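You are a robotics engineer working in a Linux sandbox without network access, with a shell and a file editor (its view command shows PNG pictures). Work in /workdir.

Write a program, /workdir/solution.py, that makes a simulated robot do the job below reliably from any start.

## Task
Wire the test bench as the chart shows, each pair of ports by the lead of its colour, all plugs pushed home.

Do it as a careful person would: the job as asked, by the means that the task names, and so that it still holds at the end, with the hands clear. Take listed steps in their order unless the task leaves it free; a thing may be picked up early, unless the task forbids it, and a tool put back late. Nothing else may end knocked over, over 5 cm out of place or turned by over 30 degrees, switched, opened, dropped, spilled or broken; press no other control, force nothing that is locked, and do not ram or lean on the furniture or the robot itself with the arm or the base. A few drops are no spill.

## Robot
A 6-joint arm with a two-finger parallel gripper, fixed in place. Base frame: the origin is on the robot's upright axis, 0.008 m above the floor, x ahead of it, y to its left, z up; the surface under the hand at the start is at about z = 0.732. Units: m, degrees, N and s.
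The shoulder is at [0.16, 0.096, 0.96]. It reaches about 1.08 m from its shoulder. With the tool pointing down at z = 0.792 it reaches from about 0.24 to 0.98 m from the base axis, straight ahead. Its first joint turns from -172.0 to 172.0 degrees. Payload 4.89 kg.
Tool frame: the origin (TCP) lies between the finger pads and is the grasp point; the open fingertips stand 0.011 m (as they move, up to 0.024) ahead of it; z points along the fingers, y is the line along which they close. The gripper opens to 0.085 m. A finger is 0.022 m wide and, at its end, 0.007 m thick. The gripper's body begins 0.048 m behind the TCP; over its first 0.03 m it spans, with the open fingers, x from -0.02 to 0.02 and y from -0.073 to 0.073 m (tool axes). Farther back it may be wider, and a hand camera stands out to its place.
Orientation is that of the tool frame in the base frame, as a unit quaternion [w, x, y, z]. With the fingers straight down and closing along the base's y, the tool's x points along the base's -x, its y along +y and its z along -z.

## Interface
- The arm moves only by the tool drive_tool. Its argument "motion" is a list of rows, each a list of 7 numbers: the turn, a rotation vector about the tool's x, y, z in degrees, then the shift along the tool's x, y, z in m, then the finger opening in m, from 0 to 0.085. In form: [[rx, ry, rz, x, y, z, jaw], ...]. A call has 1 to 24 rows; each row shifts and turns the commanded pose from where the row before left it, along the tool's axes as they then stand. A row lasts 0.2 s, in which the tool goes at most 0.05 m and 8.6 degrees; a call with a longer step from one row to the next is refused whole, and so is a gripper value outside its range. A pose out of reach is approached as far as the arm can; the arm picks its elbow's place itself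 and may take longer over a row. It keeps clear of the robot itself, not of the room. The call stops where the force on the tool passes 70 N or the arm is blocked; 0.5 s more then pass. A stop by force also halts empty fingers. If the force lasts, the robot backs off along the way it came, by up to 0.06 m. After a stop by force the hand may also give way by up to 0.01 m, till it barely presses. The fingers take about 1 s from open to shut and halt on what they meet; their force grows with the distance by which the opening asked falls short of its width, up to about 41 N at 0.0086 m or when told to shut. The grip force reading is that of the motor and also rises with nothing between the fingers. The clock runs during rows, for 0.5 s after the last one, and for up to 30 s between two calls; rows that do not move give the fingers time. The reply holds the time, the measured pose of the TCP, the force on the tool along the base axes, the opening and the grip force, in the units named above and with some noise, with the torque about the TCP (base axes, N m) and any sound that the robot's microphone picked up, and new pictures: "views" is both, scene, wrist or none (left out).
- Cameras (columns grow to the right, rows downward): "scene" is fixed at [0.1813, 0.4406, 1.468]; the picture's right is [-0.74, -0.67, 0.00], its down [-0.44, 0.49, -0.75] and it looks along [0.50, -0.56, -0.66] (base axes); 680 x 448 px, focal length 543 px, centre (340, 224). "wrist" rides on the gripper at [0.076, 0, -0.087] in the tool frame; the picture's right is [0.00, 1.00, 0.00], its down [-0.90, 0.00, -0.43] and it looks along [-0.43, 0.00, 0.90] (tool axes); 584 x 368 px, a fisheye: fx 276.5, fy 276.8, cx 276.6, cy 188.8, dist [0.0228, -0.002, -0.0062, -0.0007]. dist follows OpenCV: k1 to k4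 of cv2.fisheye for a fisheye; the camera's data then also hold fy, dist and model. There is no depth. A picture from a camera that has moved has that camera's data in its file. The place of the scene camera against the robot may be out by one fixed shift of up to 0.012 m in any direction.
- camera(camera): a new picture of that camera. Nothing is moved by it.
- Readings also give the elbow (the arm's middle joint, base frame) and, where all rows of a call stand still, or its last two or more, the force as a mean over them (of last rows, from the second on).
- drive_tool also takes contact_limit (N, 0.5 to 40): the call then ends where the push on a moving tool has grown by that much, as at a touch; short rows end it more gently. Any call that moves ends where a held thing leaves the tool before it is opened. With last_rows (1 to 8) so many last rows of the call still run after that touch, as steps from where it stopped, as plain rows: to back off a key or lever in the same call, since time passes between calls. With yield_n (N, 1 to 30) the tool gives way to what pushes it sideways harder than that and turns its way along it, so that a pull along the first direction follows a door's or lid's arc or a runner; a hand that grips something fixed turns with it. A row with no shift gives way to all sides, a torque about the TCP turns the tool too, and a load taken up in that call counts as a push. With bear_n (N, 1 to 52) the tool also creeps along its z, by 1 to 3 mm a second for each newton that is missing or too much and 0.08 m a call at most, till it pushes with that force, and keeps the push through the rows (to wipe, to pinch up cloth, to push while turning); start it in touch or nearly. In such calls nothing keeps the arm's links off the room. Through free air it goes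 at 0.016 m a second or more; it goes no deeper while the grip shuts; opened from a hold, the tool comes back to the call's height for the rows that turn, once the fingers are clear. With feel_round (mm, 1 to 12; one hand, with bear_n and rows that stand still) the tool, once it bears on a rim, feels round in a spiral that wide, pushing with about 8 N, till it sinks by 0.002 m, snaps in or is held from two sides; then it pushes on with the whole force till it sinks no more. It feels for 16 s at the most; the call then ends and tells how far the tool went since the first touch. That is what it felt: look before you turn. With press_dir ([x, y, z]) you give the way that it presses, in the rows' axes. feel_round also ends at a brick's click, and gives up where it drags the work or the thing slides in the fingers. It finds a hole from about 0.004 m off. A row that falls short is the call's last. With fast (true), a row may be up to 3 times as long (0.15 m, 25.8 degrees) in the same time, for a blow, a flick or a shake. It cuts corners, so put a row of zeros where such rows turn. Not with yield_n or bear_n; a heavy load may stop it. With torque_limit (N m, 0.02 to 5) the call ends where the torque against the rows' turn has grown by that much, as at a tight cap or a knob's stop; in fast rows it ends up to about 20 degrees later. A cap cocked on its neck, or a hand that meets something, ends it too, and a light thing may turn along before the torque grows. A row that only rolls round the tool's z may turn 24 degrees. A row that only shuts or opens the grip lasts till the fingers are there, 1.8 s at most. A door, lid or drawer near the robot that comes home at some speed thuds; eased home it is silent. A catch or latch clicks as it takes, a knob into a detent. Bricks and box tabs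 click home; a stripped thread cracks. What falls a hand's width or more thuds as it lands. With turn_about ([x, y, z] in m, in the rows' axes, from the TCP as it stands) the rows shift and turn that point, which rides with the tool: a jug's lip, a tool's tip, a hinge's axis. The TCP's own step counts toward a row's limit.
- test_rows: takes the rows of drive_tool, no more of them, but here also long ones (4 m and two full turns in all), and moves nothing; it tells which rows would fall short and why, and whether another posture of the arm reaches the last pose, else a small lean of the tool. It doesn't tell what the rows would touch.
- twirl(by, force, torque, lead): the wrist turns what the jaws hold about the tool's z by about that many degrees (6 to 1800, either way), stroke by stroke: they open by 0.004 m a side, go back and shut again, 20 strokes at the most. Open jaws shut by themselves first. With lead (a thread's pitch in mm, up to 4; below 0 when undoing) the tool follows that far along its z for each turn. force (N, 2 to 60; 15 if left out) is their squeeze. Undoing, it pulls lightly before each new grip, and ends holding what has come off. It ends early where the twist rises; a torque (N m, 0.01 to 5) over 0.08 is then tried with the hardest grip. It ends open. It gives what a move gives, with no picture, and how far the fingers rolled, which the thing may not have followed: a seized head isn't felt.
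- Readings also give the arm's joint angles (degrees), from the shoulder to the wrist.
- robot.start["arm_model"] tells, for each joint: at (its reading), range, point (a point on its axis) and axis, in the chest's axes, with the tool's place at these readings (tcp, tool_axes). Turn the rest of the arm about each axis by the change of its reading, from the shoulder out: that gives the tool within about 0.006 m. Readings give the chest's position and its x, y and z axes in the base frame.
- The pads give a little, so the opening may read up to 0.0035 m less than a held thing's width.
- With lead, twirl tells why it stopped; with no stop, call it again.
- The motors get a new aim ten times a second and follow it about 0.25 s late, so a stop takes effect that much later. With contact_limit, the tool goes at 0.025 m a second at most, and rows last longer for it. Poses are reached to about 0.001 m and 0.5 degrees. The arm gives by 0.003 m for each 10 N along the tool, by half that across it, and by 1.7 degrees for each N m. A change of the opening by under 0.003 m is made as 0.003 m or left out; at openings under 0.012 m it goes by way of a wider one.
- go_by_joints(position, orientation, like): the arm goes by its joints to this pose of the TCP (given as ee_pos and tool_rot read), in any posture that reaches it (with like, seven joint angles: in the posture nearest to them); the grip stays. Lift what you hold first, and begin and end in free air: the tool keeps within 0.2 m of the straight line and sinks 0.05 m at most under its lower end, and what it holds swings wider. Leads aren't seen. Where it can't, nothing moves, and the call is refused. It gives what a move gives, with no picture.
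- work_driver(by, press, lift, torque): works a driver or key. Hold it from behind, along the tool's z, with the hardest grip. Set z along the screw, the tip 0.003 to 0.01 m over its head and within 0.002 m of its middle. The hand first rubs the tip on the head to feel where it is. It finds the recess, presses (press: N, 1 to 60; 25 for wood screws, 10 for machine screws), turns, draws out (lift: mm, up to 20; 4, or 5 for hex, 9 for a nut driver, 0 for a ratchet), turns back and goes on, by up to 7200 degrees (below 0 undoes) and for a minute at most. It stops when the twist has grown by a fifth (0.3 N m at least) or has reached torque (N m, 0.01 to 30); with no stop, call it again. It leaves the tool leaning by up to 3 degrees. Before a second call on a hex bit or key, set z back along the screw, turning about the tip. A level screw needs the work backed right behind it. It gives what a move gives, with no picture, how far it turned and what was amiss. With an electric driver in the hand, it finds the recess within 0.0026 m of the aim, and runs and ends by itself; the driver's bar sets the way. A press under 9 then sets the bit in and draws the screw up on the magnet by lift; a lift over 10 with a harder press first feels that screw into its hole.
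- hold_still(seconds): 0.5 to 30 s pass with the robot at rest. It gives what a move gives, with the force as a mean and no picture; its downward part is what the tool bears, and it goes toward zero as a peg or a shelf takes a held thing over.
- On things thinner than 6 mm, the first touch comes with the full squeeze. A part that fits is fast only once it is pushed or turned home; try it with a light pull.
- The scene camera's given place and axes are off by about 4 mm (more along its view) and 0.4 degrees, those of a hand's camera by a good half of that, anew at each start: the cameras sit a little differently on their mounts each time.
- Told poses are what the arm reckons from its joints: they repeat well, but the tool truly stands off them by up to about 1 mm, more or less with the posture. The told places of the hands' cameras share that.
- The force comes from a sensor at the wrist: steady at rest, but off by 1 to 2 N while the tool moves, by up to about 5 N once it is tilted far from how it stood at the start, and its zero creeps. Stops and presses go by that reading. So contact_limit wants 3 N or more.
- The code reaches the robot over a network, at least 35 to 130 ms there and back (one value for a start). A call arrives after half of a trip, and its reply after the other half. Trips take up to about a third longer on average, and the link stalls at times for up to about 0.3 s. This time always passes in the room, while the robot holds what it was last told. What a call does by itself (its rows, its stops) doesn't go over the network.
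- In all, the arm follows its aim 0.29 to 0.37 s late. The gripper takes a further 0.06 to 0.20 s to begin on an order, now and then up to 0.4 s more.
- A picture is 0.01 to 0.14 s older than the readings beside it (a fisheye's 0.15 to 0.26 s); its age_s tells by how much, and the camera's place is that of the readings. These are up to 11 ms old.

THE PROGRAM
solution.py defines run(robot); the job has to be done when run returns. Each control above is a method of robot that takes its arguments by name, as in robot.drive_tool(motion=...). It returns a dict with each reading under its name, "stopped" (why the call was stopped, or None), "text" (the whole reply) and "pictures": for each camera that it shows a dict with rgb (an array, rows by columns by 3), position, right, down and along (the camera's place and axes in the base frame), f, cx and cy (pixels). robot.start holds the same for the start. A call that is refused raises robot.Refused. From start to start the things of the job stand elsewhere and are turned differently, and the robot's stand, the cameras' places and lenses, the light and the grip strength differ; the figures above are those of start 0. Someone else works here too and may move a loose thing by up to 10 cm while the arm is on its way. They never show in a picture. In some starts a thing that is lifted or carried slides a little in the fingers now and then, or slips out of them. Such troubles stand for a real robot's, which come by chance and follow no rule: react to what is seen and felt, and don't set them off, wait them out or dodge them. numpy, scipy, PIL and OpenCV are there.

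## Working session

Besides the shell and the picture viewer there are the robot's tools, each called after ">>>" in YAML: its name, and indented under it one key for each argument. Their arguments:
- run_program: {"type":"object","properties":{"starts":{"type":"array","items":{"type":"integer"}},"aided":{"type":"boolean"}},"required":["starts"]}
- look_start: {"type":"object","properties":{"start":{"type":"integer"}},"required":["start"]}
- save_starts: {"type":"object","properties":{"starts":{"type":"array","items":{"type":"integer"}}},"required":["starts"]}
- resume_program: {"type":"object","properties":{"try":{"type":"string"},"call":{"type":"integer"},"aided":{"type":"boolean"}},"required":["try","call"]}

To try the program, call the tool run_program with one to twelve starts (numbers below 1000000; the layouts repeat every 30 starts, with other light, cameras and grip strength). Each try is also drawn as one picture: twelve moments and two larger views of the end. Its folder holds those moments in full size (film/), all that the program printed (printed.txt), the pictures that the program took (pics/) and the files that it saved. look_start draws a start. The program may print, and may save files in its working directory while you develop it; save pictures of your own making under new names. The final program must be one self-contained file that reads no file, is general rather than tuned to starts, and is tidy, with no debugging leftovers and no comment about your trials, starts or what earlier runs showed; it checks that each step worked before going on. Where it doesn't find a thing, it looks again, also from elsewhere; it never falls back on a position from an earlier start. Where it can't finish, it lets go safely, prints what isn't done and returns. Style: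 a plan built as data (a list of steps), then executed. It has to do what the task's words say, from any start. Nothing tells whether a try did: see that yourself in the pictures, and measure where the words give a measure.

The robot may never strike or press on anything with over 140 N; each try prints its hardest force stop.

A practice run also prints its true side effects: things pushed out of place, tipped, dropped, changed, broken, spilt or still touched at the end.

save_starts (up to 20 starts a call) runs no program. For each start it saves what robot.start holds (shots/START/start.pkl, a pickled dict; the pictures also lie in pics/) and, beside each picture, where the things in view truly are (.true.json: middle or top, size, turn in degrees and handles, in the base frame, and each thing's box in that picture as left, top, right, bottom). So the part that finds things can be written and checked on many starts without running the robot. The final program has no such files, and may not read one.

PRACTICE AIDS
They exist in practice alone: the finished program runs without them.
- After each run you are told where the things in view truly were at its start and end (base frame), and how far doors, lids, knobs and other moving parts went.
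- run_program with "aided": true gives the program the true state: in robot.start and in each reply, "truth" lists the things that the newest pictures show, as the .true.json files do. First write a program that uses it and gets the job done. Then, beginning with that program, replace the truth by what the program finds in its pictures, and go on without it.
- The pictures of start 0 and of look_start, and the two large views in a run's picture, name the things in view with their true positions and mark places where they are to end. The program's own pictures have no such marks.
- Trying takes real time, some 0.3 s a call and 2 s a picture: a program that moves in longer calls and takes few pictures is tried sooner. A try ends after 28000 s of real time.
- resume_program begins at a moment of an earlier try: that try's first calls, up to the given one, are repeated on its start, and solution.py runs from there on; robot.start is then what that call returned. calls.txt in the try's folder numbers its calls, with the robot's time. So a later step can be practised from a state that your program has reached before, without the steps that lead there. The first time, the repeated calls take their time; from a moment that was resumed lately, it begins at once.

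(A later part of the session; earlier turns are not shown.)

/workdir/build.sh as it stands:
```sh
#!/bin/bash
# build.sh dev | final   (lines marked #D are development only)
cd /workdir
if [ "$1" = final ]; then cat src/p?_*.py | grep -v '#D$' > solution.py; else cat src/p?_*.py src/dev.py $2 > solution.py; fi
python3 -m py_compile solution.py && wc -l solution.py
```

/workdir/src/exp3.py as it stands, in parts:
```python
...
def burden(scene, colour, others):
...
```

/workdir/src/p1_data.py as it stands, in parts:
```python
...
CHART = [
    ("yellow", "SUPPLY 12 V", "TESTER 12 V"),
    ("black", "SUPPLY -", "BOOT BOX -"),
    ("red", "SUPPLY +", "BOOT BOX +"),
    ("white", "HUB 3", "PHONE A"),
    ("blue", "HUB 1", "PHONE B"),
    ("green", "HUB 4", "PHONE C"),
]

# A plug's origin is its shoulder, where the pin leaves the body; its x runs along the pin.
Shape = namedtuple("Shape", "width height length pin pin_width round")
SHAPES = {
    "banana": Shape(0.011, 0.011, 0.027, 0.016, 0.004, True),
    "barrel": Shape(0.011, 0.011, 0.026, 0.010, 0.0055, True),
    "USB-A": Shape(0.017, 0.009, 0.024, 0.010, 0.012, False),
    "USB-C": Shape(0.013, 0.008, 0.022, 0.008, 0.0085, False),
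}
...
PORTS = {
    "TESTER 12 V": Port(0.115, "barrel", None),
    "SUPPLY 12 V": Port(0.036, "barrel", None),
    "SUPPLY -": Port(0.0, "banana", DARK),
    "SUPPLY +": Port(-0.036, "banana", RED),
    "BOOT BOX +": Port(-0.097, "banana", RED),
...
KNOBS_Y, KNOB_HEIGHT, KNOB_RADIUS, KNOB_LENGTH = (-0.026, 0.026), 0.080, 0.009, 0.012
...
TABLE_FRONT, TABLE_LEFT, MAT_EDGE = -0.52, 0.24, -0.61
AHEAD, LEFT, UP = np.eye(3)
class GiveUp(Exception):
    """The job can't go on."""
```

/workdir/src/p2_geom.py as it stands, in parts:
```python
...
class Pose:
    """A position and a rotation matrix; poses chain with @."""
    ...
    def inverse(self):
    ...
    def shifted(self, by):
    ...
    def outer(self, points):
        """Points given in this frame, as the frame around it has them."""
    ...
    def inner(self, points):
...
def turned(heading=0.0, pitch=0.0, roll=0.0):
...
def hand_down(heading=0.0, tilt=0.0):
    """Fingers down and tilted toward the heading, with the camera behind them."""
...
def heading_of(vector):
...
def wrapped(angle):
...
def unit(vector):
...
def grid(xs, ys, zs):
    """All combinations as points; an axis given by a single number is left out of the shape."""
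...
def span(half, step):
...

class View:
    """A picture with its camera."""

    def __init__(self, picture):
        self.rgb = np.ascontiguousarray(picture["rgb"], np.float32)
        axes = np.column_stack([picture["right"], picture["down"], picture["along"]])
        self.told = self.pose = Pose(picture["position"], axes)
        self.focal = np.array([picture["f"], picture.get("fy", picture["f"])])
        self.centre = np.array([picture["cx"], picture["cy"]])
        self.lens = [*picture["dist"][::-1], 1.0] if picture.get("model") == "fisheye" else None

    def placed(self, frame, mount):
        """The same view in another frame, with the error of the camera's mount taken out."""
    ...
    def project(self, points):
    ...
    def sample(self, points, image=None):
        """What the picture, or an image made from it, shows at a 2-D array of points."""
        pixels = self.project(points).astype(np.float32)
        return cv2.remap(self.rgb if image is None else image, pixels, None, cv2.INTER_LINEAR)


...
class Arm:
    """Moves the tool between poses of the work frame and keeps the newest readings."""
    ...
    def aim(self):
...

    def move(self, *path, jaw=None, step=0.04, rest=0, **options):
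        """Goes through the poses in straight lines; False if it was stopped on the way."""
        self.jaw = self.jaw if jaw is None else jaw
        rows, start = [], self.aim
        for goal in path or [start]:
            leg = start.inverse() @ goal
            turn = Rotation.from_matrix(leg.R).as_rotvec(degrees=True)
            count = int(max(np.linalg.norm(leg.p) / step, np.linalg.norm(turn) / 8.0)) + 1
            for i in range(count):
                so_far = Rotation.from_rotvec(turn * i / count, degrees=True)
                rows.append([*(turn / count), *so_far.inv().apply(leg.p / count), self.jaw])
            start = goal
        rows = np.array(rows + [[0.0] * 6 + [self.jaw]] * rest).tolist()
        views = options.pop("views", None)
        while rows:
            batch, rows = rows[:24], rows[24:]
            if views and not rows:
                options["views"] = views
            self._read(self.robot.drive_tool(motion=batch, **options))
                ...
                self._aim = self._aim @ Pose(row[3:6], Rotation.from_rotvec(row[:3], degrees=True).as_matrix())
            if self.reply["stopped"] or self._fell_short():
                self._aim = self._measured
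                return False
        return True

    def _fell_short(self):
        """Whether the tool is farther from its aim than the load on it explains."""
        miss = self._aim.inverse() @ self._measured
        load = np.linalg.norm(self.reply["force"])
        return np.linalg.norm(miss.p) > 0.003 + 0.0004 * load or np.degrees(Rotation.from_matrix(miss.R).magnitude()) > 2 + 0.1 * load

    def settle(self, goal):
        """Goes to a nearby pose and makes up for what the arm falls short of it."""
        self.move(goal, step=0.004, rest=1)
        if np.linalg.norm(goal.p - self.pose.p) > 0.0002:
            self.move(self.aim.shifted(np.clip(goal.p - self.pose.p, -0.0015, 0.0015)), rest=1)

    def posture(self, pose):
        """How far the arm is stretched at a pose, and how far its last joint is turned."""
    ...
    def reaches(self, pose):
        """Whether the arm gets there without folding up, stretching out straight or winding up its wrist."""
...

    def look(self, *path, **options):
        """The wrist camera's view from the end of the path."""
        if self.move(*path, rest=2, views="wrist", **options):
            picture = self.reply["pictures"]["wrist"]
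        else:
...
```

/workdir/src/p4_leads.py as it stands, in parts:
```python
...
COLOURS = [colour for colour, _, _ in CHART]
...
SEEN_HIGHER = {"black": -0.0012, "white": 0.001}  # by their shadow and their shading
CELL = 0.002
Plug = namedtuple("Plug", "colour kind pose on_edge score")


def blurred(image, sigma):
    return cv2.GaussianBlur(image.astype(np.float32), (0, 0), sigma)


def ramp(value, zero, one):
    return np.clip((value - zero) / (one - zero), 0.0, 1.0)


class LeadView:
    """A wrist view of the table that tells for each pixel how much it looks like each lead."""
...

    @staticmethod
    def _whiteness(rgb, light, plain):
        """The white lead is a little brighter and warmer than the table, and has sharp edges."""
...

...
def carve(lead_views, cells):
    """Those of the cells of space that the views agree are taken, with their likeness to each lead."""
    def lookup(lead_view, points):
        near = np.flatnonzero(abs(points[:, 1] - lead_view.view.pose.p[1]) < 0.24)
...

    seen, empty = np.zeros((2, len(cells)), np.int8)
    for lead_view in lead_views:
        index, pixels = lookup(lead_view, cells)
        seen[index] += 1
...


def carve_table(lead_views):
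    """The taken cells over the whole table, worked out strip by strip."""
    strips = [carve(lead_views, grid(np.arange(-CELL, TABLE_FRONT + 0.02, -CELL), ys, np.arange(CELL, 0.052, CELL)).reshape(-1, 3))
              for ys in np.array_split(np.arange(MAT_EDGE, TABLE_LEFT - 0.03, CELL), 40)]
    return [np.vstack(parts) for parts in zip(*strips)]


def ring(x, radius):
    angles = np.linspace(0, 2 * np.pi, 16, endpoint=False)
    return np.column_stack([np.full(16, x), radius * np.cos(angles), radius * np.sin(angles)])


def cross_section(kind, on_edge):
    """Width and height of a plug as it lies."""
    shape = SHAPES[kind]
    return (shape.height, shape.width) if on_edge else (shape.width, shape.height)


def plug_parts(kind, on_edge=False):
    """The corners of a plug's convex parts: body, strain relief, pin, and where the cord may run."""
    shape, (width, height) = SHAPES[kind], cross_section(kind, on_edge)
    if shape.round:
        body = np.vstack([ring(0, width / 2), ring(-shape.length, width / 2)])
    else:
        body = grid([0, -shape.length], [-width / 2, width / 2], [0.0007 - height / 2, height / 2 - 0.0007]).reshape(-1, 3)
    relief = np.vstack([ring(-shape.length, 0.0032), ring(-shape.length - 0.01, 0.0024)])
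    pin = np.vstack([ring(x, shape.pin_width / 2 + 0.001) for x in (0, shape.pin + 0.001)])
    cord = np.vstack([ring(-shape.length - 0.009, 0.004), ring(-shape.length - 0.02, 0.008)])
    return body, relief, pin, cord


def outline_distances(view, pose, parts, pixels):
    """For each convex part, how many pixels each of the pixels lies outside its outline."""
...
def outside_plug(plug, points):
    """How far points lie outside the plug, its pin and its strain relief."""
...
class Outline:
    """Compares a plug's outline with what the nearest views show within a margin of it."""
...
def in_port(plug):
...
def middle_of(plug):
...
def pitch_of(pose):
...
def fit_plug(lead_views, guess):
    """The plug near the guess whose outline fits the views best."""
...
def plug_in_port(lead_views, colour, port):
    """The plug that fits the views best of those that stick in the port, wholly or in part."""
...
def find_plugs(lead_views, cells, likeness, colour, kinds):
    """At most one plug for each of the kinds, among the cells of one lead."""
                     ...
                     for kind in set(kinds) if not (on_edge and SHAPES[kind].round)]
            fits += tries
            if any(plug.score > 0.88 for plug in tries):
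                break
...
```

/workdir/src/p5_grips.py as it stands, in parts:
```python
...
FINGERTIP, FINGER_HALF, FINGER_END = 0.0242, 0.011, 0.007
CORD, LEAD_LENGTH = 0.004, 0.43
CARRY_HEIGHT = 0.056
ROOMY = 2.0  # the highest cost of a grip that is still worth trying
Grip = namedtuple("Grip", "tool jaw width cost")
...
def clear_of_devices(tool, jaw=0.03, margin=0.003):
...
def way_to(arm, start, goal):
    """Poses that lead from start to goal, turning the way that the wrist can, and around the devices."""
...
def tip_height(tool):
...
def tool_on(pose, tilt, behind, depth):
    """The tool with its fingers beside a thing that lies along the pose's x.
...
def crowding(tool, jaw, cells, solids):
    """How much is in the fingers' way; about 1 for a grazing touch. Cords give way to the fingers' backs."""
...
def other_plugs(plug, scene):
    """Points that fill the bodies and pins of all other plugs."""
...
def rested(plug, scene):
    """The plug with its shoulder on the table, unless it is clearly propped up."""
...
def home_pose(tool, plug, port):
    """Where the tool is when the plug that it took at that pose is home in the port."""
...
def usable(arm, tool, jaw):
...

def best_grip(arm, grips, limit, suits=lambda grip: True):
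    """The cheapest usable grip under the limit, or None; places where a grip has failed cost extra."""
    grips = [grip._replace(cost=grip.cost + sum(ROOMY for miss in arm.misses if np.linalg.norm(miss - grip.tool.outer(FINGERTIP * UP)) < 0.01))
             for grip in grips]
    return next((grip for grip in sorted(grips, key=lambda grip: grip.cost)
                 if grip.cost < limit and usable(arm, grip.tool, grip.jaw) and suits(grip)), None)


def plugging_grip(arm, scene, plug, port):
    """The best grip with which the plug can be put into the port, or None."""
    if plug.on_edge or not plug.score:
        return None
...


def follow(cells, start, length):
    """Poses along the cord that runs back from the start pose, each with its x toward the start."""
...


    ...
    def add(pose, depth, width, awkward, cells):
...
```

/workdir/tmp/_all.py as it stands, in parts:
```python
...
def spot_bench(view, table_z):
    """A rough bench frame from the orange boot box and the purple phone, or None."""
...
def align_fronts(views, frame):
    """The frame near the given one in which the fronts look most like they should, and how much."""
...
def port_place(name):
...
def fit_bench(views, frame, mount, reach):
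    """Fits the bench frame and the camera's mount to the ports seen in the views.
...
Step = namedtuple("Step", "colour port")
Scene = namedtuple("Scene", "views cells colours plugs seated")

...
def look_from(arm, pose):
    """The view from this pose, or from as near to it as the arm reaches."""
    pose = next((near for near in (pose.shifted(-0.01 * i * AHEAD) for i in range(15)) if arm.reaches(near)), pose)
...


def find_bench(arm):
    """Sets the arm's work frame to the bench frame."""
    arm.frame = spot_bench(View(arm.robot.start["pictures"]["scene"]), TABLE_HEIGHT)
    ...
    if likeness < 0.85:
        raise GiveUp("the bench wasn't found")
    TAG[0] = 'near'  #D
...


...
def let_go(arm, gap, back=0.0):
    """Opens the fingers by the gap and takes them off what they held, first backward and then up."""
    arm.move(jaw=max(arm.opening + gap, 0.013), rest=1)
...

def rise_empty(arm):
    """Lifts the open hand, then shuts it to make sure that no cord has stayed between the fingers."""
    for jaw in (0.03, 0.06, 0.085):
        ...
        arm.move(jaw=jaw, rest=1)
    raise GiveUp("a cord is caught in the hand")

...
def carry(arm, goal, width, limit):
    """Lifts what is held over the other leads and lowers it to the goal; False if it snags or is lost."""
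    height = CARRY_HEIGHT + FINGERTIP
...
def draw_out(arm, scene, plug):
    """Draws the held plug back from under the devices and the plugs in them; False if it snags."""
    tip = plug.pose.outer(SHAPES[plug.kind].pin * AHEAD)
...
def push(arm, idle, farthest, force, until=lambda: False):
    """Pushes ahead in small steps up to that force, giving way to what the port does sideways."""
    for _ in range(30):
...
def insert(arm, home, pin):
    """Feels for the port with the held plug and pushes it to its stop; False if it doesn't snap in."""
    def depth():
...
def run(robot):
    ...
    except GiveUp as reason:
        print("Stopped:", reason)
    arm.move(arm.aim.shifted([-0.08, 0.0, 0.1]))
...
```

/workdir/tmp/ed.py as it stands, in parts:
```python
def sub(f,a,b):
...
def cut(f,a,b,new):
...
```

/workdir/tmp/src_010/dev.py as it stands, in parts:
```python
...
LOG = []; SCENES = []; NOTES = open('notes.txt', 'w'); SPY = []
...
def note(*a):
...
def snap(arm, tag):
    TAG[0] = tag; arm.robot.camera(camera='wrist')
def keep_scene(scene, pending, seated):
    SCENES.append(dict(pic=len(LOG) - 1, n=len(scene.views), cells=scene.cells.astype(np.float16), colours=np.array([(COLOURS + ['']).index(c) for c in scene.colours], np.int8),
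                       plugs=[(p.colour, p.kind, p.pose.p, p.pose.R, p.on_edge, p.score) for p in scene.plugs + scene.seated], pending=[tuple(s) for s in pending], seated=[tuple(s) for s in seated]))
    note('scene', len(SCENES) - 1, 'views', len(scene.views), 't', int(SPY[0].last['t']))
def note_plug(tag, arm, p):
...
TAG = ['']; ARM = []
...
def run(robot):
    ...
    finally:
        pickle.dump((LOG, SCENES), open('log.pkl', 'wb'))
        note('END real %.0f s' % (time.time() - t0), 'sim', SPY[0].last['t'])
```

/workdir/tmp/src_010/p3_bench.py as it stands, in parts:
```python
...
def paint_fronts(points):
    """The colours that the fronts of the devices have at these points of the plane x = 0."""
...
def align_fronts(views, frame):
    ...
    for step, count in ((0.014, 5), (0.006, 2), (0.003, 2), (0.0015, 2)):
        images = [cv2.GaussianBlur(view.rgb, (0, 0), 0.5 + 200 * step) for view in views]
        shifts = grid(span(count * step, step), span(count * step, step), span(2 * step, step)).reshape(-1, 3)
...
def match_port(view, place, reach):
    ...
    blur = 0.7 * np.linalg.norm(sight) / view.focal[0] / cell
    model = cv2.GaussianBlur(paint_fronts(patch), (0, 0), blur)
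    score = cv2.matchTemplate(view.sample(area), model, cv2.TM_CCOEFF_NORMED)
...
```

```bash
cd /workdir && cat > tmp/e1.py <<'E'
from ed import *
sub('p2_geom.py','step=0.04, rest=0','step=0.025, rest=0')
cut('p2_geom.py','            if self.reply["stopped"] or self._fell_short():','    def settle(','''            if self.reply["stopped"] or self._fell_short():
                note('SHORT', self.pose.p * 1000, self.aim.p * 1000, self.reply['joint angles']) if not self.reply["stopped"] else 0  #D
                self._aim = self._measured
                return False
        if rest and np.linalg.norm(self.force) < 2.5:
            self._aim = self._measured
        return True

    def _fell_short(self):
        """Whether the tool is much farther from its aim than the load on it explains."""
        miss, load = self._aim.inverse() @ self._measured, np.linalg.norm(self.force)
        angle = np.degrees(Rotation.from_matrix(miss.R).magnitude())
        return np.linalg.norm(miss.p) > 0.010 + 0.0004 * load or angle > 3.5 + 0.1 * load

''')
sub('p2_geom.py','''    def look(self''','''    def nearest(self, pose):
        """The pose, shifted along x as far as it takes to reach it."""
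        shifts = sorted(span(0.2, 0.005), key=abs)
        return next((near for near in (pose.shifted(shift * AHEAD) for shift in shifts) if self.reaches(near)), pose)

    def look(self''')
cut('p4_leads.py','def carve_table(','def ring(','''def carve_table(lead_views):
    """The cells over the table that the leads take, with the colour of each and its likeness to that."""
    xs, zs = np.arange(-CELL, TABLE_FRONT, -CELL), np.arange(CELL, 0.052, CELL)
    strips = np.array_split(np.arange(MAT_EDGE - 0.03, TABLE_LEFT + 0.03, CELL), 45)
    cells, likeness = map(np.vstack, zip(*(carve(lead_views, grid(xs, ys, zs).reshape(-1, 3)) for ys in strips)))
    colours = np.array(COLOURS)[likeness.argmax(1)]
    # Beyond the bare table, only these colours stand out from the surroundings.
    keep = np.isin(colours, ["red", "yellow", "blue"]) | (cells[:, 1] > MAT_EDGE) & (cells[:, 1] < TABLE_LEFT - 0.015)
    return cells[keep], colours[keep], likeness[keep].max(1, initial=0)


def follow(cells, start, length):
    """Poses along the cord that runs back from the start pose, each with its x toward the start."""
    points = list(start.outer([[0.0, 0.0, 0.0], [-PACE, 0.0, 0.0]]))
    while len(points) < length / PACE:
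        way, offsets = unit(points[-1] - points[-2]), cells - points[-1]
        ahead = offsets @ way
        aside = np.linalg.norm((offsets - np.outer(ahead, way)) * [1.0, 1.0, 0.6], axis=1)
        groups = (offsets[(abs(ahead - reach) < 0.004) & (aside < 0.004 + 0.3 * reach)]
                  for reach in (0.009, 0.016, 0.024, 0.032))
        found = next((group for group in groups if len(group) > 1), None)
        if found is None:
            break
        points.append(points[-1] + PACE * unit(found.mean(0)))
    return [Pose(point, turned(heading_of(before - after))) for before, point, after in zip(points, points[1:], points[2:])]


def trace_cord(plug, cells, length):
    return follow(cells, plug.pose @ Pose(-SHAPES[plug.kind].length * AHEAD), length)


''')
sub('p4_leads.py','CELL = 0.002\n','CELL, PACE = 0.002, 0.008  # the grain of space, and of a traced cord\n')
sub('p4_leads.py','''            fits += tries
''','''            tries = [plug._replace(score=plug.score - 0.15 * (len(trace_cord(plug, cells, 0.08)) < 6)) for plug in tries]
            fits += tries
''')
sub('p5_grips.py','CORD, LEAD_LENGTH = 0.004, 0.43','CORD, CORD_LENGTH = 0.004, 0.40\nFOLDED = 0.215  # from the middle of a lead that is folded in two to the shoulders of its plugs')
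cut('p5_grips.py','def follow(',None,'''def middle_grip(arm, scene, colour):
    """The best grip near the middle of a loose lead, or None.

    With it come the cord's pose there, with x toward the plug that belongs on the left, and how far
    from the middle that is.  A USB-A plug is the right way up when it is the left one."""
    plugs, places = [plug for plug in scene.plugs if plug.colour == colour], {}
    for plug in plugs:
        cord, solids = trace_cord(plug, scene.cells[scene.colours == colour], 0.85 * CORD_LENGTH), other_plugs(plug, scene)
        bend = sum(wrapped(np.diff([heading_of(pose.R[:, 0]) for pose in cord])))
        left = bend > 0 if SHAPES[plug.kind].round else plug.kind == "USB-A"
        for index, pose in enumerate(cord[5:], 6):
            x, y, z = pose.inner(scene.cells).T
            foreign = ((scene.colours != colour) | (np.hypot(y, 0.3 * z) > 0.0055 + 25 * x * x)) & (np.hypot(x, y) < 0.07)
            offset = abs(index * PACE - CORD_LENGTH / 2)
            for gap, turn in product((0.02, 0.013, 0.008), (0, 180)):
                tool = tool_on(pose @ Pose(R=turned(turn)), 0, -FINGER_HALF, 0.007)
                cost = 40 * offset + 0.004 / gap + abs(arm.posture(tool)[1]) / 1000 + crowding(tool, CORD + gap, scene.cells[foreign], solids)
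                places[Grip(tool, CORD + gap, CORD, cost)] = pose @ Pose(R=turned(0 if left else 180)), offset
    grip = best_grip(arm, places, np.inf)
    return grip and (grip, *places[grip])
''')
cut('p5_grips.py','def best_grip(','def plugging_grip(','''def best_grip(arm, grips, limit, suits=lambda grip: True):
    """The cheapest usable grip under the limit, or None; places where a grip has failed cost extra."""
    def cost(grip):
        tips = grip.tool.outer(FINGERTIP * UP)
        return grip.cost + sum(0.6 * ROOMY for miss in arm.misses if np.linalg.norm(miss - tips) < 0.006)

    return next((grip for grip in sorted(grips, key=cost)
                 if cost(grip) < limit and usable(arm, grip.tool, grip.jaw) and suits(grip)), None)


''')
sub('p5_grips.py','if plug.on_edge or not plug.score:','if plug.on_edge:')
E
(cd tmp; python3 e1.py); cat > src/p6_job.py <<'E'


# ---------------------------------------------------------------- looking round

Scene = namedtuple("Scene", "views cells colours plugs seated")

# Where the hand looks at the ports from: x, y, z, heading, tilt.
PORT_LOOKS = [(-0.07, 0.08, 0.10, 0, 35), (-0.08, 0.0, 0.11, -35, 25), (-0.06, -0.06, 0.08, 0, 45),
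              (-0.02, -0.15, 0.11, 0, 10), (-0.06, -0.16, 0.10, 35, 30), (-0.05, -0.26, 0.08, 0, 45),
              (-0.05, -0.33, 0.10, -35, 30), (-0.01, -0.41, 0.10, 0, 10), (-0.05, -0.47, 0.08, 0, 40),
              (-0.05, -0.47, 0.10, 35, 30)]
# Where it looks down from, at the table before the devices and at its other half: x, y.
FRONT_LOOKS = [(-0.15 if i % 2 else -0.06, y) for i, y in enumerate(np.linspace(-0.60, 0.22, 12))]
BACK_LOOKS = [(-0.37 if i % 2 else -0.27, y) for i, y in enumerate(np.linspace(-0.60, 0.22, 12))]
TABLE_HEIGHT = 0.74


def look_from(arm, pose, **options):
    """The view from this pose, or from as near to it as the arm reaches."""
    return arm.look(*way_to(arm, arm.aim, arm.nearest(pose)), jaw=0.0, **options)


def overviews(arm):
    """Views of the room, one after the other: the scene camera's, then the hand's from high up."""
    high = arm.aim
    yield View(arm.robot.start["pictures"]["scene"])
    for heading in (0, 45, -45, 90, -90):
        arm.move(arm.aim.shifted((high.p[2] - arm.aim.p[2]) * UP))
        yield look_from(arm, Pose(R=turned(heading)) @ Pose([0.5, 0.0, high.p[2]], hand_down(0, 25)))
        yield View(arm.robot.camera(camera="scene")["pictures"]["scene"])


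def measure_bench(arm):
    """Refines the arm's work frame from close by; False if the bench isn't there."""
    TAG[0] = 'far'  #D
    views = [look_from(arm, Pose([-0.17, y, 0.20], hand_down(0, 35)), contact_limit=12) for y in (-0.3, -0.05)]
    arm.frame, likeness = align_fronts(views, arm.frame)
    if likeness < 0.8:
        return False
    TAG[0] = 'near'  #D
    views = [look_from(arm, Pose([x, y, z], hand_down(heading, tilt))) for x, y, z, heading, tilt in PORT_LOOKS]
    for reach in (0.009, 0.004):
        arm.frame, arm.mount, names = fit_bench(views, arm.frame, arm.mount, reach)
    note('bench', likeness, len(names))  #D
    return len(names) >= 20


def find_bench(arm):
    """Sets the arm's work frame to the bench frame."""
    for view in overviews(arm):
        arm.frame = spot_bench(view, TABLE_HEIGHT)
        if arm.frame and measure_bench(arm):
            return
        arm.frame, arm.mount = Pose(), Pose()
    raise GiveUp("the bench wasn't found")


def read_scene(views, wired):
    """What the views show of the leads, given the ports that have their plugs."""
    cells, colours, likeness = carve_table(views)
    seated = [Plug(WIRING[port], PORTS[port].kind, Pose(port_place(port)), False, 1.0) for port in wired]
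    plugs = []
    for colour, *ports in CHART:
        own = colours == colour
        for plug in seated:
            own &= outside_plug(plug, cells) > 0.008 * (plug.colour == colour)
        kinds = [PORTS[port].kind for port in ports if port not in wired]
        plugs += find_plugs(views, cells[own], likeness[own], colour, kinds) if kinds else []
    return Scene(views, cells, colours, plugs, seated)


def survey(arm, wired, rows=(FRONT_LOOKS, BACK_LOOKS), lane=None):
    """Looks over the table from these rows of places, or over its part around a lane."""
    views = []
    TAG[0] = 'survey'  #D
    for row in rows:
        places = [(x, y) for x, y in row if lane is None or abs(y - lane) < 0.21]
        if abs(places[0][1] - arm.pose.p[1]) > abs(places[-1][1] - arm.pose.p[1]):
            places.reverse()
        views += [LeadView(look_from(arm, Pose([x, y, 0.15], hand_down()))) for x, y in places]
    keep_scene(read_scene(views, wired), [], [(port,) for port in wired]); return KEPT[0]  #D
    return read_scene(views, wired)


def inspect(arm, scene, plug):
    """The scene and the plug as close views from both its sides show them; no plug if it is gone."""
    middle, views = middle_of(plug) * [1.0, 1.0, 0.0], []
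    TAG[0] = 'side'  #D
    for side in (-1, 1):
        headings = [heading_of(plug.pose.R[:, 0]) + side * turn for turn in (70, 50, 30)]
        poses = [Pose(middle, turned(heading)) @ Pose([-0.025, 0.0, 0.085], hand_down(0, 12)) for heading in headings]
        poses = [pose.shifted(-back * AHEAD) for pose in poses for back in (0.0, 0.03, 0.06)]
        pose = next((pose for pose in poses if arm.reaches(pose) and clear_of_devices(pose, 0.0, 0.01)), None)
        if pose:
            views.append(LeadView(look_from(arm, pose)))
    keep = np.ones(len(scene.cells), bool)
    for view in views:
        index, pixels = view.lookup(scene.cells)
        keep[index] &= (view.taken[pixels] > 0.2) | (scene.colours[index] == "white")
    scene = scene._replace(cells=scene.cells[keep], colours=scene.colours[keep])
    seen = fit_plug(views + scene.views, plug)
    note_plug('seen', arm, seen)  #D
    return scene, rested(seen, scene) if seen.score > max(0.55, plug.score - 0.2) else None


def still_there(view, plug, grip):
    """Whether the view from above the grip shows the plug, or its cord, where it was."""
    if in_port(plug):
        return True
    if grip.width == CORD or not Outline([view], plug).windows:
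        under_tips = grip.tool.outer(grid(span(0.008, 0.001), span(0.004, 0.001), FINGERTIP - 0.003))
        return view.view.sample(under_tips, view.maps[plug.colour].astype(np.float32)).max(1).mean() > 0.25
    now = fit_plug([view], plug)
    before, after = view.view.project(np.array([middle_of(plug), middle_of(now)]))
    note('hover', now.score, after - before)  #D
    return now.score > plug.score - 0.25 and np.linalg.norm(after - before) < 4


# ---------------------------------------------------------------- handling leads and plugs

# Where the pin feels for the hole, aside of and above where it should be.
FEELING = [(0, 0), (0, 0.0016), (0, -0.0016), (0, 0.0032), (0, -0.0032), (0.0014, 0), (-0.0014, 0), (0, 0.0048)]
FIRM = 17  # the force with which a plug is pressed to its stop, in newtons


def holds(arm, width):
    return max(width - 0.0036, 0.001) < arm.opening < width + 0.0016


def rise_empty(arm):
    """Lifts the open hand, then shuts it to make sure that no cord has stayed between the fingers."""
    for jaw in (0.03, 0.06, 0.085):
        arm.move(arm.aim.shifted(-max(0.13 - arm.aim.p[2], 0.03) * arm.aim.R[:, 2]), jaw=jaw, step=0.012)
        arm.move(jaw=0.0, rest=1)
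        if arm.opening < 0.001:
            return
        note('CAUGHT', arm.opening * 1000); snap(arm, 'caught')  #D
        arm.move(jaw=jaw, rest=1)
    raise GiveUp("a cord is caught in the hand")


def let_go(arm, gap, back=0.0):
    """Opens the fingers by the gap and takes them off what they held, first backward and then up."""
    arm.move(jaw=max(arm.opening + gap, 0.013), rest=1)
    behind = arm.aim.shifted(-back * AHEAD)
    arm.move(behind, behind.shifted(-0.022 * behind.R[:, 2]), step=0.005)
    rise_empty(arm)


def set_down(arm):
    arm.move(arm.aim.shifted((0.002 - tip_height(arm.pose)) * UP), step=0.003, contact_limit=3.5)
    let_go(arm, 0.016)


def take(arm, grip, plug):
    """Closes the fingers at a grip on the plug or its cord; False, with the hand clear again, if that fails."""
    def above(height):
        return grip.tool.shifted(height / grip.tool.R[2, 2] * grip.tool.R[:, 2])

    TAG[0] = 'hover'  #D
    view = LeadView(arm.look(*way_to(arm, arm.aim, above(0.055)), jaw=grip.jaw), grip.jaw)
    if still_there(view, plug, grip) and arm.move(above(0.008), step=0.005, contact_limit=5):
        arm.settle(above(0.005))
        arm.move(arm.aim.shifted(grip.tool.p - arm.pose.p), step=0.0012, contact_limit=4)
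        note('down', arm.pose.p[2] < grip.tool.p[2] + 0.002, (arm.pose.p - grip.tool.p) * 1000, arm.force)  #D
        if arm.pose.p[2] < grip.tool.p[2] + 0.002:
            arm.move(jaw=0.0, rest=1)
            note('width', arm.opening * 1000)  #D
            if holds(arm, grip.width):
                return True
    else: note('GONE', (arm.pose.p - grip.tool.p) * 1000)  #D
    snap(arm, 'nogrip')  #D
    arm.misses.append(grip.tool.outer(FINGERTIP * UP))
    arm.move(jaw=grip.jaw, rest=1)
    arm.move(above(0.055), step=0.01)
    rise_empty(arm)
    return False


def carry(arm, goal, width):
    """Lifts what is held over the other leads and lowers it to the goal; False if it snags or is lost."""
    up, over = (pose.shifted((CARRY_HEIGHT + FINGERTIP - pose.p[2]) * UP) for pose in (arm.aim, goal))
    return arm.move(up, *way_to(arm, up, over), goal, step=0.004, contact_limit=5) and holds(arm, width)


def move_lead(arm, scene, colour, x, y):
    """Lets a loose lead hang by its middle and lays it down folded, its plugs at x, y and toward the devices."""
    def holding(place):
        return arm.nearest(Pose(place, turned(90 - heading_of(cord.R[:, 0])) @ grip.tool.R))

    found = middle_grip(arm, scene, colour)
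    note('PARK', colour, found and '%.2f %d to %d %d' % (found[0].cost, found[2] * 1000, x * 1000, y * 1000))  #D
    if not found:
        return False
    grip, cord, offset = found
    plugs = [plug for plug in scene.plugs if plug.colour == colour]
    if not take(arm, grip, plugs[0]):
        return False
    length = FOLDED + offset
    high = 0.8 * np.mean([plug.pose.p for plug in plugs], 0) + 0.2 * cord.p
    high[0], high[2] = min(high[0], -0.32 if scene.seated else -0.12), length + 0.08
    high, landing = arm.nearest(Pose(high, grip.tool.R)), holding([x - 0.005, y, length + 0.055])
    hanging = holding(landing.p + [-0.02, 0.0, 0.025])
    arc = [holding([landing.p[0] + 0.005 - length * np.cos(angle), y, 0.03 + length * np.sin(angle)])
           for angle in np.radians([75, 60, 45, 30, 5])]
    arrived = (arm.move(arm.aim.shifted(0.08 * UP), high, step=0.005, contact_limit=4.5)
               and arm.move(*way_to(arm, high, hanging), landing, step=0.01, rest=3)
               and arm.move(*arc, step=0.008) and holds(arm, CORD))
    if not arrived: note('SNAG', arm.reply['stopped'], arm.opening * 1000); snap(arm, 'snag')  #D
    if holds(arm, CORD):
        set_down(arm)
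    else:
        let_go(arm, 0.016)
    return arrived


def draw_out(arm, scene, plug):
    """Draws the held plug back from under the devices and the plugs in them; False if it snags."""
    tip, middle = plug.pose.outer(SHAPES[plug.kind].pin * AHEAD), middle_of(plug)
    beneath = any(abs(other.pose.p[1] - point[1]) < 0.018 for other in scene.seated for point in (tip, middle))
    way = max(tip[0], middle[0]) + (0.04 if beneath else 0.014)
    return way < 0 or arm.move(arm.aim.shifted([-way, 0.0, 0.002]), step=0.003, contact_limit=5)


def push(arm, idle, farthest, force, until=lambda: False):
    """Pushes ahead in small steps up to that force, giving way to what the port does sideways."""
    for _ in range(35):
        load = arm.force - idle
        if until() or -load[0] > force or arm.pose.p[0] > farthest:
            return
        if not arm.move(arm.aim.shifted([0.001, *np.clip(0.0001 * load[1:], -0.0004, 0.0004)])):
            return
        note('  push', (arm.pose.p - [farthest - 0.004, 0, 0]) * 1000, arm.force - idle, arm.sounds)  #D


def ease_off(arm, more=0.0):
    arm.move(arm.aim.shifted((min(arm.pose.p[0] - arm.aim.p[0], 0.0) - more) * AHEAD))


def insert(arm, home, pin):
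    """Feels for the port with the held plug and pushes it to its stop; False if it doesn't snap in."""
    def depth():
        return arm.pose.p[0] - home.p[0] + pin

    def snapped():
        return "snap" in arm.sounds

    width, farthest = arm.opening, home.p[0] + 0.004
    for aside, higher in FEELING:
        arm.settle(home.shifted([-pin - 0.004, aside, higher]))
        idle, arm.sounds = arm.force, ""
        arm.move(arm.aim.shifted((pin + 0.003) * AHEAD), step=0.0008, contact_limit=4)
        touch = depth()
        note('poke', higher * 1000., depth() * 1000, (arm.pose.p - home.p)[1:] * 1000, arm.force - idle, arm.sounds)  #D
        push(arm, idle, farthest, 12, snapped)
        if snapped() or depth() > min(touch + 0.0008, 0.003):
            push(arm, idle, farthest, 45, snapped)
            if snapped():
                push(arm, idle, farthest, np.clip((idle - arm.force)[0] + 6, FIRM, 24))
            ease_off(arm)
            return snapped()
        snap(arm, 'miss')  #D
        ease_off(arm, 0.004)
        if not holds(arm, width):
            break
    return False


def knobs_at(port):
    return KNOB_LENGTH if port.startswith("SUPPLY") else 0.0


def before_port(home, port):
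    """The tool's pose with the plug before the port, given its pose with the plug home."""
    return home.shifted(-(SHAPES[PORTS[port].kind].pin + knobs_at(port) + 0.01) * AHEAD)


# ---------------------------------------------------------------- the job

# The order of work: the lead, the lane where it is laid out, and its ports.  While one plug is carried
# to the port farther off, the other one waits on bare table, beside the leads that are already in.
ORDER = [
    ("white", -0.317), ("green", -0.475), ("blue", -0.16),
    ("red", -0.066), ("black", 0.06), ("yellow", 0.10),
]
PARKING_LANES = np.linspace(0.15, -0.52, 6)
PARKED, LAID_OUT = -0.245, -0.065  # the x of a lead's plugs
ATTEMPTS = 4  # of one step

Step = namedtuple("Step", "action colour place", defaults=(None, None))


class Job:
    """The actions that the steps of the plan name; each tells whether it worked."""

    def __init__(self, arm):
        self.arm = arm
        self.wired = set()  # the ports whose plugs have snapped in
        self.lanes = {}  # where each loose lead was last put

    def look_for(self, colour, row):
        """Surveys the lane where the lead was put, and the whole table if its plugs aren't seen there."""
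        if colour in self.lanes:
            scene = survey(self.arm, self.wired, [row], self.lanes[colour])
            if sum(plug.colour == colour for plug in scene.plugs + scene.seated) == 2:
                return scene
        return survey(self.arm, self.wired)

    def clear_front(self, *_):
        """Lays the leads side by side away from the devices, the uppermost first, so that none gets tangled."""
        for _ in range(2 * len(COLOURS) + 2):
            scene = survey(self.arm, self.wired)
            places = {colour: np.median(scene.cells[scene.colours == colour], 0) for colour in set(scene.colours)}
            left = [colour for colour, place in places.items() if colour not in self.lanes or place[0] > PARKED - 0.02]
            if not left:
                return True
            options = []
            for colour in left:
                found, others = middle_grip(self.arm, scene, colour), scene.cells[scene.colours != colour]
                awkward = found and found[0].cost / 2 + 3 * burden(scene, colour)
                for lane in PARKING_LANES if found else ():
                    taken = ramp(abs(others[:, 1] - lane), 0.07, 0.04) * ramp(others[:, 0], PARKED + 0.04, PARKED - 0.06)
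                    options.append((awkward + taken.sum() / 60 + 2 * abs(lane - places[colour][1]) + 10 * places[colour][0], colour, lane))
            if not options:
                return False
            _, colour, lane = min(options)
            if move_lead(self.arm, scene, colour, PARKED, lane):
                self.lanes[colour] = lane
        return False

    def lay_out(self, colour, lane):
        """Lays a loose lead before the devices."""
        scene = self.look_for(colour, BACK_LOOKS)
        self.lanes.pop(colour, None)
        if move_lead(self.arm, scene, colour, LAID_OUT, lane):
            self.lanes[colour] = lane
        return colour in self.lanes

    def plug_in(self, colour, port):
        """Takes the plug on the port's side of the lead and pushes it home; failing that, puts it back."""
        arm, kind, scene = self.arm, PORTS[port].kind, self.look_for(colour, FRONT_LOOKS)
        note('STEP', colour, port, 1.0, 'try', 1, 'plugs', len(scene.plugs), 12 - len(scene.seated))  #D
        plugs = [plug for plug in scene.plugs if (plug.colour, plug.kind) == (colour, kind)]
        if not plugs:
            return False
        side = PORTS[port].y - PORTS[other_port(port)].y
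        scene, plug = inspect(arm, scene, max(plugs, key=lambda plug: side * plug.pose.p[1]))
        grip = plug and plugging_grip(arm, scene, plug, port)
        if grip: note('grip', grip.cost, 'tilt', np.degrees(np.arccos(-grip.tool.R[2, 2])), plug.pose.inner(grip.tool.outer([-.011, 0, .0242])) * 1000, grip.jaw * 1000, 'z', plug.pose.p[2] * 1000, pitch_of(plug.pose))  #D
        if not (grip and take(arm, grip, plug)):
            return False
        taken_at, home = arm.pose, home_pose(arm.pose, plug, port)
        before = before_port(home, port)
        if draw_out(arm, scene, plug) and carry(arm, before, grip.width):
            if insert(arm, home, SHAPES[kind].pin):
                self.wired.add(port)
                let_go(arm, 0.005, back=knobs_at(port) + 0.002)
                return True
            arm.move(arm.aim.shifted((before.p[0] - arm.aim.p[0]) * AHEAD), step=0.003)
        else: note('CARRY', arm.reply['stopped'], arm.opening * 1000, arm.force, arm.pose.p * 1000); snap(arm, 'snag')  #D
        if holds(arm, grip.width):
            carry(arm, taken_at.shifted([min(LAID_OUT - 0.02 - taken_at.p[0], 0.0), 0.0, 0.012]), grip.width)
            set_down(arm)
        else:
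            let_go(arm, 0.016)
        return False

    def take_seated(self, port):
        """Takes hold of the plug in a port and returns it; None if it isn't there or can't be taken."""
        scene = survey(self.arm, self.wired, [FRONT_LOOKS], PORTS[port].y)
        plug = plug_in_port(scene.views, WIRING[port], port)
        grip = plug.score > 0.25 and plugging_grip(self.arm, scene, plug, port)
        note('press', port, grip and grip.cost, plug.score, plug.pose.p[0] * 1000, heading_of(plug.pose.R[:, 0]))  #D
        if plug.score <= 0.25:
            self.wired.discard(port)
        return plug if grip and take(self.arm, grip, plug) else None

    def press_home(self, _, port):
        """Sets the plug in a port straight and presses it to its stop once more, as other leads may have tugged it."""
        arm, plug = self.arm, self.take_seated(port)
        if not plug:
            return False
        home, idle = home_pose(arm.pose, plug, port), arm.force
        arm.sounds = ""  #D
        if abs(heading_of(plug.pose.R[:, 0])) > 1:
            arm.move(home.shifted(plug.pose.p[0] * AHEAD), step=0.001)
        push(arm, idle, home.p[0] + 0.002, FIRM if plug.pose.p[0] > -0.002 else 24)
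        ease_off(arm)
        self.wired.add(port)
        let_go(arm, 0.005, back=knobs_at(port) + 0.002)
        return True

    def unplug(self, colour, port):
        """Pulls the plug out of a port, if it is in, and draws its lead away from the devices."""
        arm, plug = self.arm, port in self.wired and self.take_seated(port)
        self.lanes.pop(colour, None)
        if plug:
            note('UNPLUG')  #D
            arm.move(before_port(arm.aim, port), step=0.002)
            self.wired.remove(port)
            carry(arm, Pose([-0.2, dict(ORDER)[colour], arm.aim.p[2]], arm.aim.R), SHAPES[plug.kind].width)
            set_down(arm)
        return port not in self.wired


def other_port(port):
    return next(other for other, colour in WIRING.items() if colour == WIRING[port] and other != port)


def wiring_steps(colour, lane):
    ports = sorted((port for port in WIRING if WIRING[port] == colour), key=lambda port: -abs(PORTS[port].y - lane))
    return [Step(Job.lay_out, colour, lane)] + [Step(Job.plug_in, colour, port) for port in ports]


def make_plan():
    plan = [Step(Job.clear_front)]
    for colour, lane in ORDER:
        plan += wiring_steps(colour, lane)
    return plan + [Step(Job.press_home, WIRING[port], port) for port in PORTS if port in WIRING]


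def remedy(job, step, failures):
    """The steps to take after a step has failed that many times."""
    if failures >= ATTEMPTS * 2:
        return []
    if step.action is Job.press_home and step.place not in job.wired:
        return [step._replace(action=Job.plug_in)]
    if step.action is Job.plug_in and failures % 2 == 0:
        lane = dict(ORDER)[step.colour] + (0.0, 0.015, -0.015)[failures // 2 % 3]
        return [Step(Job.unplug, step.colour, other_port(step.place))] + wiring_steps(step.colour, lane)
    return [step]


def execute(job, plan):
    steps, failures = list(plan), Counter()
    while steps:
        step = steps.pop(0)
        if step.action is Job.plug_in and step.place in job.wired:
            continue
        if not step.action(job, step.colour, step.place):
            failures[step] += 1
            note('FAIL', step.action.__name__, failures[step])  #D
            if sum(failures.values()) > 9: raise GiveUp("dev limit")  #D
            steps[:0] = remedy(job, step, failures[step])


def run(robot):
    arm = Arm(robot)
    job = Job(arm)
    try:
        find_bench(arm)
        execute(job, make_plan())
        arm.move(arm.aim.shifted([-0.08, 0.0, 0.06]))
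    except (GiveUp, robot.Refused) as reason:
        print("Stopped:", reason)
    for port, colour in WIRING.items():
        if port not in job.wired:
            print(f"Not done: the {colour} lead isn't in {port}.")
E
cat > tmp/e1.py <<'E'
from ed import *
sub('p1_data.py','''PHONE C"),
]
''','''PHONE C"),
]
WIRING = {port: colour for colour, *ports in CHART for port in ports}
''')
cut('p4_leads.py','    def lookup(lead_view, points):','    seen, empty = np.zeros','')
s=open('/workdir/src/p4_leads.py').read().replace('lookup(lead_view, cells)','lead_view.lookup(cells)'); open('/workdir/src/p4_leads.py','w').write(s)
sub('p4_leads.py','''    @staticmethod
''','''    def lookup(self, points):
        """The indices of those points that the view shows well, and their pixels."""
        near = np.flatnonzero(abs(points[:, 1] - self.view.pose.p[1]) < 0.24)
        height, width = self.valid.shape
        column, row = np.clip(np.rint(self.view.project(points[near])), 0, [width - 1, height - 1]).astype(int).T
        valid = self.valid[row, column]
        return near[valid], (row[valid], column[valid])

    @staticmethod
''')
sub('p5_grips.py','def middle_grip(','''def burden(scene, colour):
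    """About how many other leads lie on a lead, going by the colour that shows where they cross."""
    def line(of):
        cords = [np.array([pose.p[:2] for pose in trace_cord(plug, scene.cells[scene.colours == of], 0.56 * CORD_LENGTH)])
                 for plug in scene.plugs if plug.colour == of]
        return np.vstack([np.zeros((0, 2))] + [np.linspace(cord[:-1], cord[1:], 8).reshape(-1, 2) for cord in cords])

    own, total = line(colour), 0.0
    for other in set(COLOURS) - {colour}:
        crossings = np.insert(own[cKDTree(line(other)).query(own)[0] < 0.001], 2, 1.5 * CORD, axis=1)
        if len(crossings):
            near = sorted(scene.views, key=lambda v: np.linalg.norm(v.view.pose.p - crossings.mean(0)))[:6]
            theirs, its = (sum(v.view.sample(crossings[None], np.float32(v.maps[shown] * v.valid)).mean() for v in near)
                           for shown in (other, colour))
            total += ramp(theirs - its, -0.5, 0.5)
    return total


def middle_grip(''')
sub('dev.py','def keep_scene(scene, pending, seated):\n','KEPT = []\ndef keep_scene(scene, pending, seated):\n    KEPT[:] = [scene]\n')
sub('dev.py',"    note('scene', len","    pickle.dump((LOG, SCENES), open('log.pkl', 'wb'))\n    note('scene', len")
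E
cd tmp; python3 e1.py; cat > off.py <<'E'
from lib import *
def lv(p): return LeadView(View(p).placed(Pose(*p['frame']),Pose(*p['mount'])),p['jaw'])
def get(run,i):
    L=load(run); S=load.scenes[i]; P=L[S['pic']-S['n']+1:S['pic']+1]
    arm=Arm.__new__(Arm); arm.frame=Pose(*P[0]['frame']); arm.misses=[]; done={s[-1] for s in S['seated']}
    return arm,read_scene([lv(p) for p in P],done),done,L
E
cat > t.py <<'E'
from off import *
for r,i in (('012_start4',0),('012_start15',0),('012_start22',0),('012_start14',6),('012_start2',6)):
    t=time.time(); arm,sc,done,L=get(r,i); print(r,len(sc.plugs),round(time.time()-t)); t=time.time()
    for c in COLOURS:
        g,cord,off=middle_grip(arm,sc,c); P=[p for p in sc.plugs if p.colour==c]; e=np.mean([p.pose.p for p in P],0)
        T=[trace_cord(p,sc.cells[sc.colours==c],.34) for p in P]; k=[int(np.argmin([np.linalg.norm(q.p-cord.p) for q in t_]))+1 for t_ in T]
        print('  %s b%.1f cost %.2f off %d gap %d'%(c,burden(sc,c),g.cost,off*1000,g.jaw*1000),(cord.p*1000).round(),'tangent-axis',round(wrapped(heading_of(cord.R[:,0])-heading_of(e-cord.p))),'reach %.3f'%np.linalg.norm(e-cord.p),k,[len(x) for x in T])
    print(round(time.time()-t))
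E
python3 t.py
```

```text
012_start4 12 8
  yellow b1.0 cost 0.88 off 16 gap 24 [-262.  -15.    4.] tangent-axis 132 reach 0.213 [23, 30] [41, 41]
  black b0.0 cost 0.23 off 0 gap 24 [-328. -139.    3.] tangent-axis 103 reach 0.217 [25, 27] [41, 41]
  red b0.0 cost 0.20 off 0 gap 24 [-271.  -49.    3.] tangent-axis 126 reach 0.217 [25, 27] [41, 41]
  white b0.0 cost 0.26 off 0 gap 24 [-335. -273.    4.] tangent-axis 43 reach 0.211 [25, 28] [41, 41]
  blue b0.0 cost 0.22 off 0 gap 24 [-228. -402.    3.] tangent-axis 124 reach 0.211 [22, 25] [22, 26]
  green b2.0 cost 0.58 off 8 gap 24 [-257. -343.    4.] tangent-axis 49 reach 0.212 [24, 24] [25, 24]
1
012_start15 12 7
  yellow b0.0 cost 1.04 off 16 gap 17 [-260. -108.    9.] tangent-axis 33 reach 0.204 [23, 29] [41, 41]
  black b1.0 cost 0.46 off 0 gap 17 [-273.  -90.    3.] tangent-axis 74 reach 0.216 [25, 27] [41, 41]
  red b0.0 cost 0.26 off 0 gap 24 [-276.   93.    3.] tangent-axis 66 reach 0.221 [27, 25] [41, 41]
  white b0.0 cost 0.22 off 0 gap 24 [-365. -332.    4.] tangent-axis 97 reach 0.216 [27, 25] [41, 41]
  blue b0.0 cost 0.22 off 0 gap 24 [-209. -606.    4.] tangent-axis 112 reach 0.215 [25, 28] [41, 41]
  green b0.0 cost 0.26 off 0 gap 24 [-168. -441.    3.] tangent-axis -52 reach 0.169 [28, 25] [41, 41]
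1
012_start22 12 7
  yellow b0.0 cost 0.28 off 0 gap 24 [-245.  -98.    6.] tangent-axis 76 reach 0.210 [25, 28] [41, 41]
  black b1.0 cost 0.24 off 0 gap 24 [-329. -124.    3.] tangent-axis 110 reach 0.216 [27, 25] [41, 41]
  red b0.0 cost 0.28 off 0 gap 24 [-253.  -36.    4.] tangent-axis 67 reach 0.220 [25, 16] [29, 16]
  white b0.0 cost 0.23 off 0 gap 24 [-295. -439.    4.] tangent-axis 91 reach 0.219 [25, 28] [41, 41]
  blue b1.0 cost 0.52 off 0 gap 17 [-241. -467.    4.] tangent-axis 107 reach 0.215 [28, 25] [41, 41]
  green b0.0 cost 0.20 off 0 gap 24 [-301. -361.    3.] tangent-axis 115 reach 0.218 [25, 28] [41, 41]
1
012_start14 12 7
  yellow b0.0 cost 1.20 off 24 gap 24 [-455.  158.    6.] tangent-axis 43 reach 0.201 [22, 22] [22, 22]
  black b0.0 cost 0.91 off 16 gap 24 [-456.   28.    4.] tangent-axis 60 reach 0.209 [23, 29] [41, 41]
  red b0.0 cost 0.80 off 8 gap 24 [-462.  -90.    4.] tangent-axis 55 reach 0.215 [28, 24] [41, 41]
  white b0.0 cost 1.22 off 24 gap 24 [-455. -415.    5.] tangent-axis 161 reach 0.199 [23, 22] [23, 22]
  blue b0.0 cost 0.96 off 16 gap 24 [-455. -524.    5.] tangent-axis 114 reach 0.202 [23, 30] [41, 41]
  green b0.0 cost 0.60 off 8 gap 24 [-460. -271.    4.] tangent-axis 47 reach 0.213 [24, 29] [41, 41]
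1
012_start2 12 7
  yellow b0.0 cost 0.92 off 16 gap 24 [-463.   26.    3.] tangent-axis 57 reach 0.206 [29, 23] [41, 41]
  black b0.0 cost 0.79 off 8 gap 24 [-463. -105.    4.] tangent-axis 67 reach 0.212 [24, 28] [41, 41]
  red b0.0 cost 1.17 off 24 gap 24 [-453.  159.    4.] tangent-axis 36 reach 0.200 [21, 22] [21, 22]
  white b0.0 cost 0.88 off 15 gap 24 [-465. -375.   18.] tangent-axis 175 reach 0.209 [27, 23] [27, 23]
  blue b0.0 cost 0.22 off 0 gap 24 [-460. -523.    7.] tangent-axis 91 reach 0.210 [25, 23] [41, 23]
  green b0.0 cost 1.32 off 16 gap 17 [-453. -258.    3.] tangent-axis 151 reach 0.200 [23, 30] [41, 41]
1
```

```bash
cd /workdir && cat > tmp/e1.py <<'E'
from ed import *
sub('p5_grips.py','0.004, 0.40','0.004, 0.42')
sub('p2_geom.py','np.ascontiguousarray(picture["rgb"], np.float32)','np.ascontiguousarray(picture["rgb"])')
sub('p2_geom.py','cv2.remap(self.rgb if image is None else image,','cv2.remap(np.float32(self.rgb if image is None else image),')
sub('p3_bench.py','cv2.GaussianBlur(view.rgb, (0, 0), 0.5 + 200 * step)','blurred(view.rgb, 0.5 + 200 * step)')
sub('p3_bench.py','cv2.GaussianBlur(paint_fronts(patch), (0, 0), blur)','blurred(paint_fronts(patch), blur)')
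B='''def blurred(image, sigma):
    return cv2.GaussianBlur(image.astype(np.float32), (0, 0), sigma)


def ramp(value, zero, one):
    return np.clip((value - zero) / (one - zero), 0.0, 1.0)


'''
sub('p4_leads.py',B,''); sub('p2_geom.py','class View:',B+'class View:')
sub('p5_grips.py','np.float32(v.maps[shown] * v.valid)','v.maps[shown] * v.valid')
sub('p6_job.py','view.maps[plug.colour].astype(np.float32)','view.maps[plug.colour]')
sub('p6_job.py','turned(90 - heading_of(cord.R[:, 0])) @','turned(-facing) @')
sub('p6_job.py','''    length = FOLDED + offset
    high = 0.8 * np.mean([plug.pose.p for plug in plugs], 0) + 0.2 * cord.p
''','''    length, ends = FOLDED + offset, np.mean([plug.pose.p for plug in plugs], 0)
    askew = wrapped(heading_of(cord.inner(ends)) + 90)
    facing = heading_of(cord.R[:, 0]) - 90 + np.clip(askew, -35, 35) * (abs(askew) < 100)
    high = 0.8 * ends + 0.2 * cord.p
''')
E
(cd tmp; python3 e1.py; python3 - <<'E'
from off import *
import resource
arm,sc,done,L=get('012_start2',8); print(len(sc.plugs),done,resource.getrusage(0).ru_maxrss/1e3)
st=pickle.load(open('/workdir/shots/2/start.pkl','rb')); f=spot_bench(View(st['pictures']['scene']),.74)
f,l=align_fronts([View(p) for p in L[:2]],f); f,m,n=fit_bench([View(p) for p in L[2:12]],f,Pose(),.009); print(l,len(n),f.p-arm.frame.p)
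for s in make_plan()[:19]: print(s.action.__name__,s[1:],end='; ')
E
); grep -h " bench " runs/0*/notes.txt | awk '{print $4,$5}' | sort | tr '\n' ','; ./build.sh dev; python3 -m pyflakes solution.py 2>&1 | head
```

```text
11 {'SUPPLY 12 V'} 256.048
0.94843316 48 [-0.00000621  0.00001329 -0.0001172 ]
clear_front (None, None); lay_out ('white', -0.317); plug_in ('white', 'PHONE A'); plug_in ('white', 'HUB 3'); lay_out ('green', -0.475); plug_in ('green', 'HUB 4'); plug_in ('green', 'PHONE C'); lay_out ('blue', -0.16); plug_in ('blue', 'PHONE B'); plug_in ('blue', 'HUB 1'); lay_out ('red', -0.066); plug_in ('red', 'BOOT BOX +'); plug_in ('red', 'SUPPLY +'); lay_out ('black', 0.06); plug_in ('black', 'BOOT BOX -'); plug_in ('black', 'SUPPLY -'); lay_out ('yellow', 0.1); plug_in ('yellow', 'SUPPLY 12 V'); plug_in ('yellow', 'TESTER 12 V'); 0.94 55,0.94 62,0.94 62,0.94 62,0.95 54,0.95 56,0.95 57,0.95 57,0.95 57,0.95 59,0.95 59,0.95 59,0.95 60,0.95 61,0.96 53,0.96 53,0.96 53,0.96 53,0.96 56,0.96 56,0.96 57,0.96 58,0.96 58,0.96 59,0.96 60,0.96 62,1412 solution.py
python3.13: No module named pyflakes
```

```bash
cd /workdir && sed -i 's/("white", -0.317)/("white", -0.32)/' src/p6_job.py && ./build.sh dev
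```

```text
1412 solution.py
```

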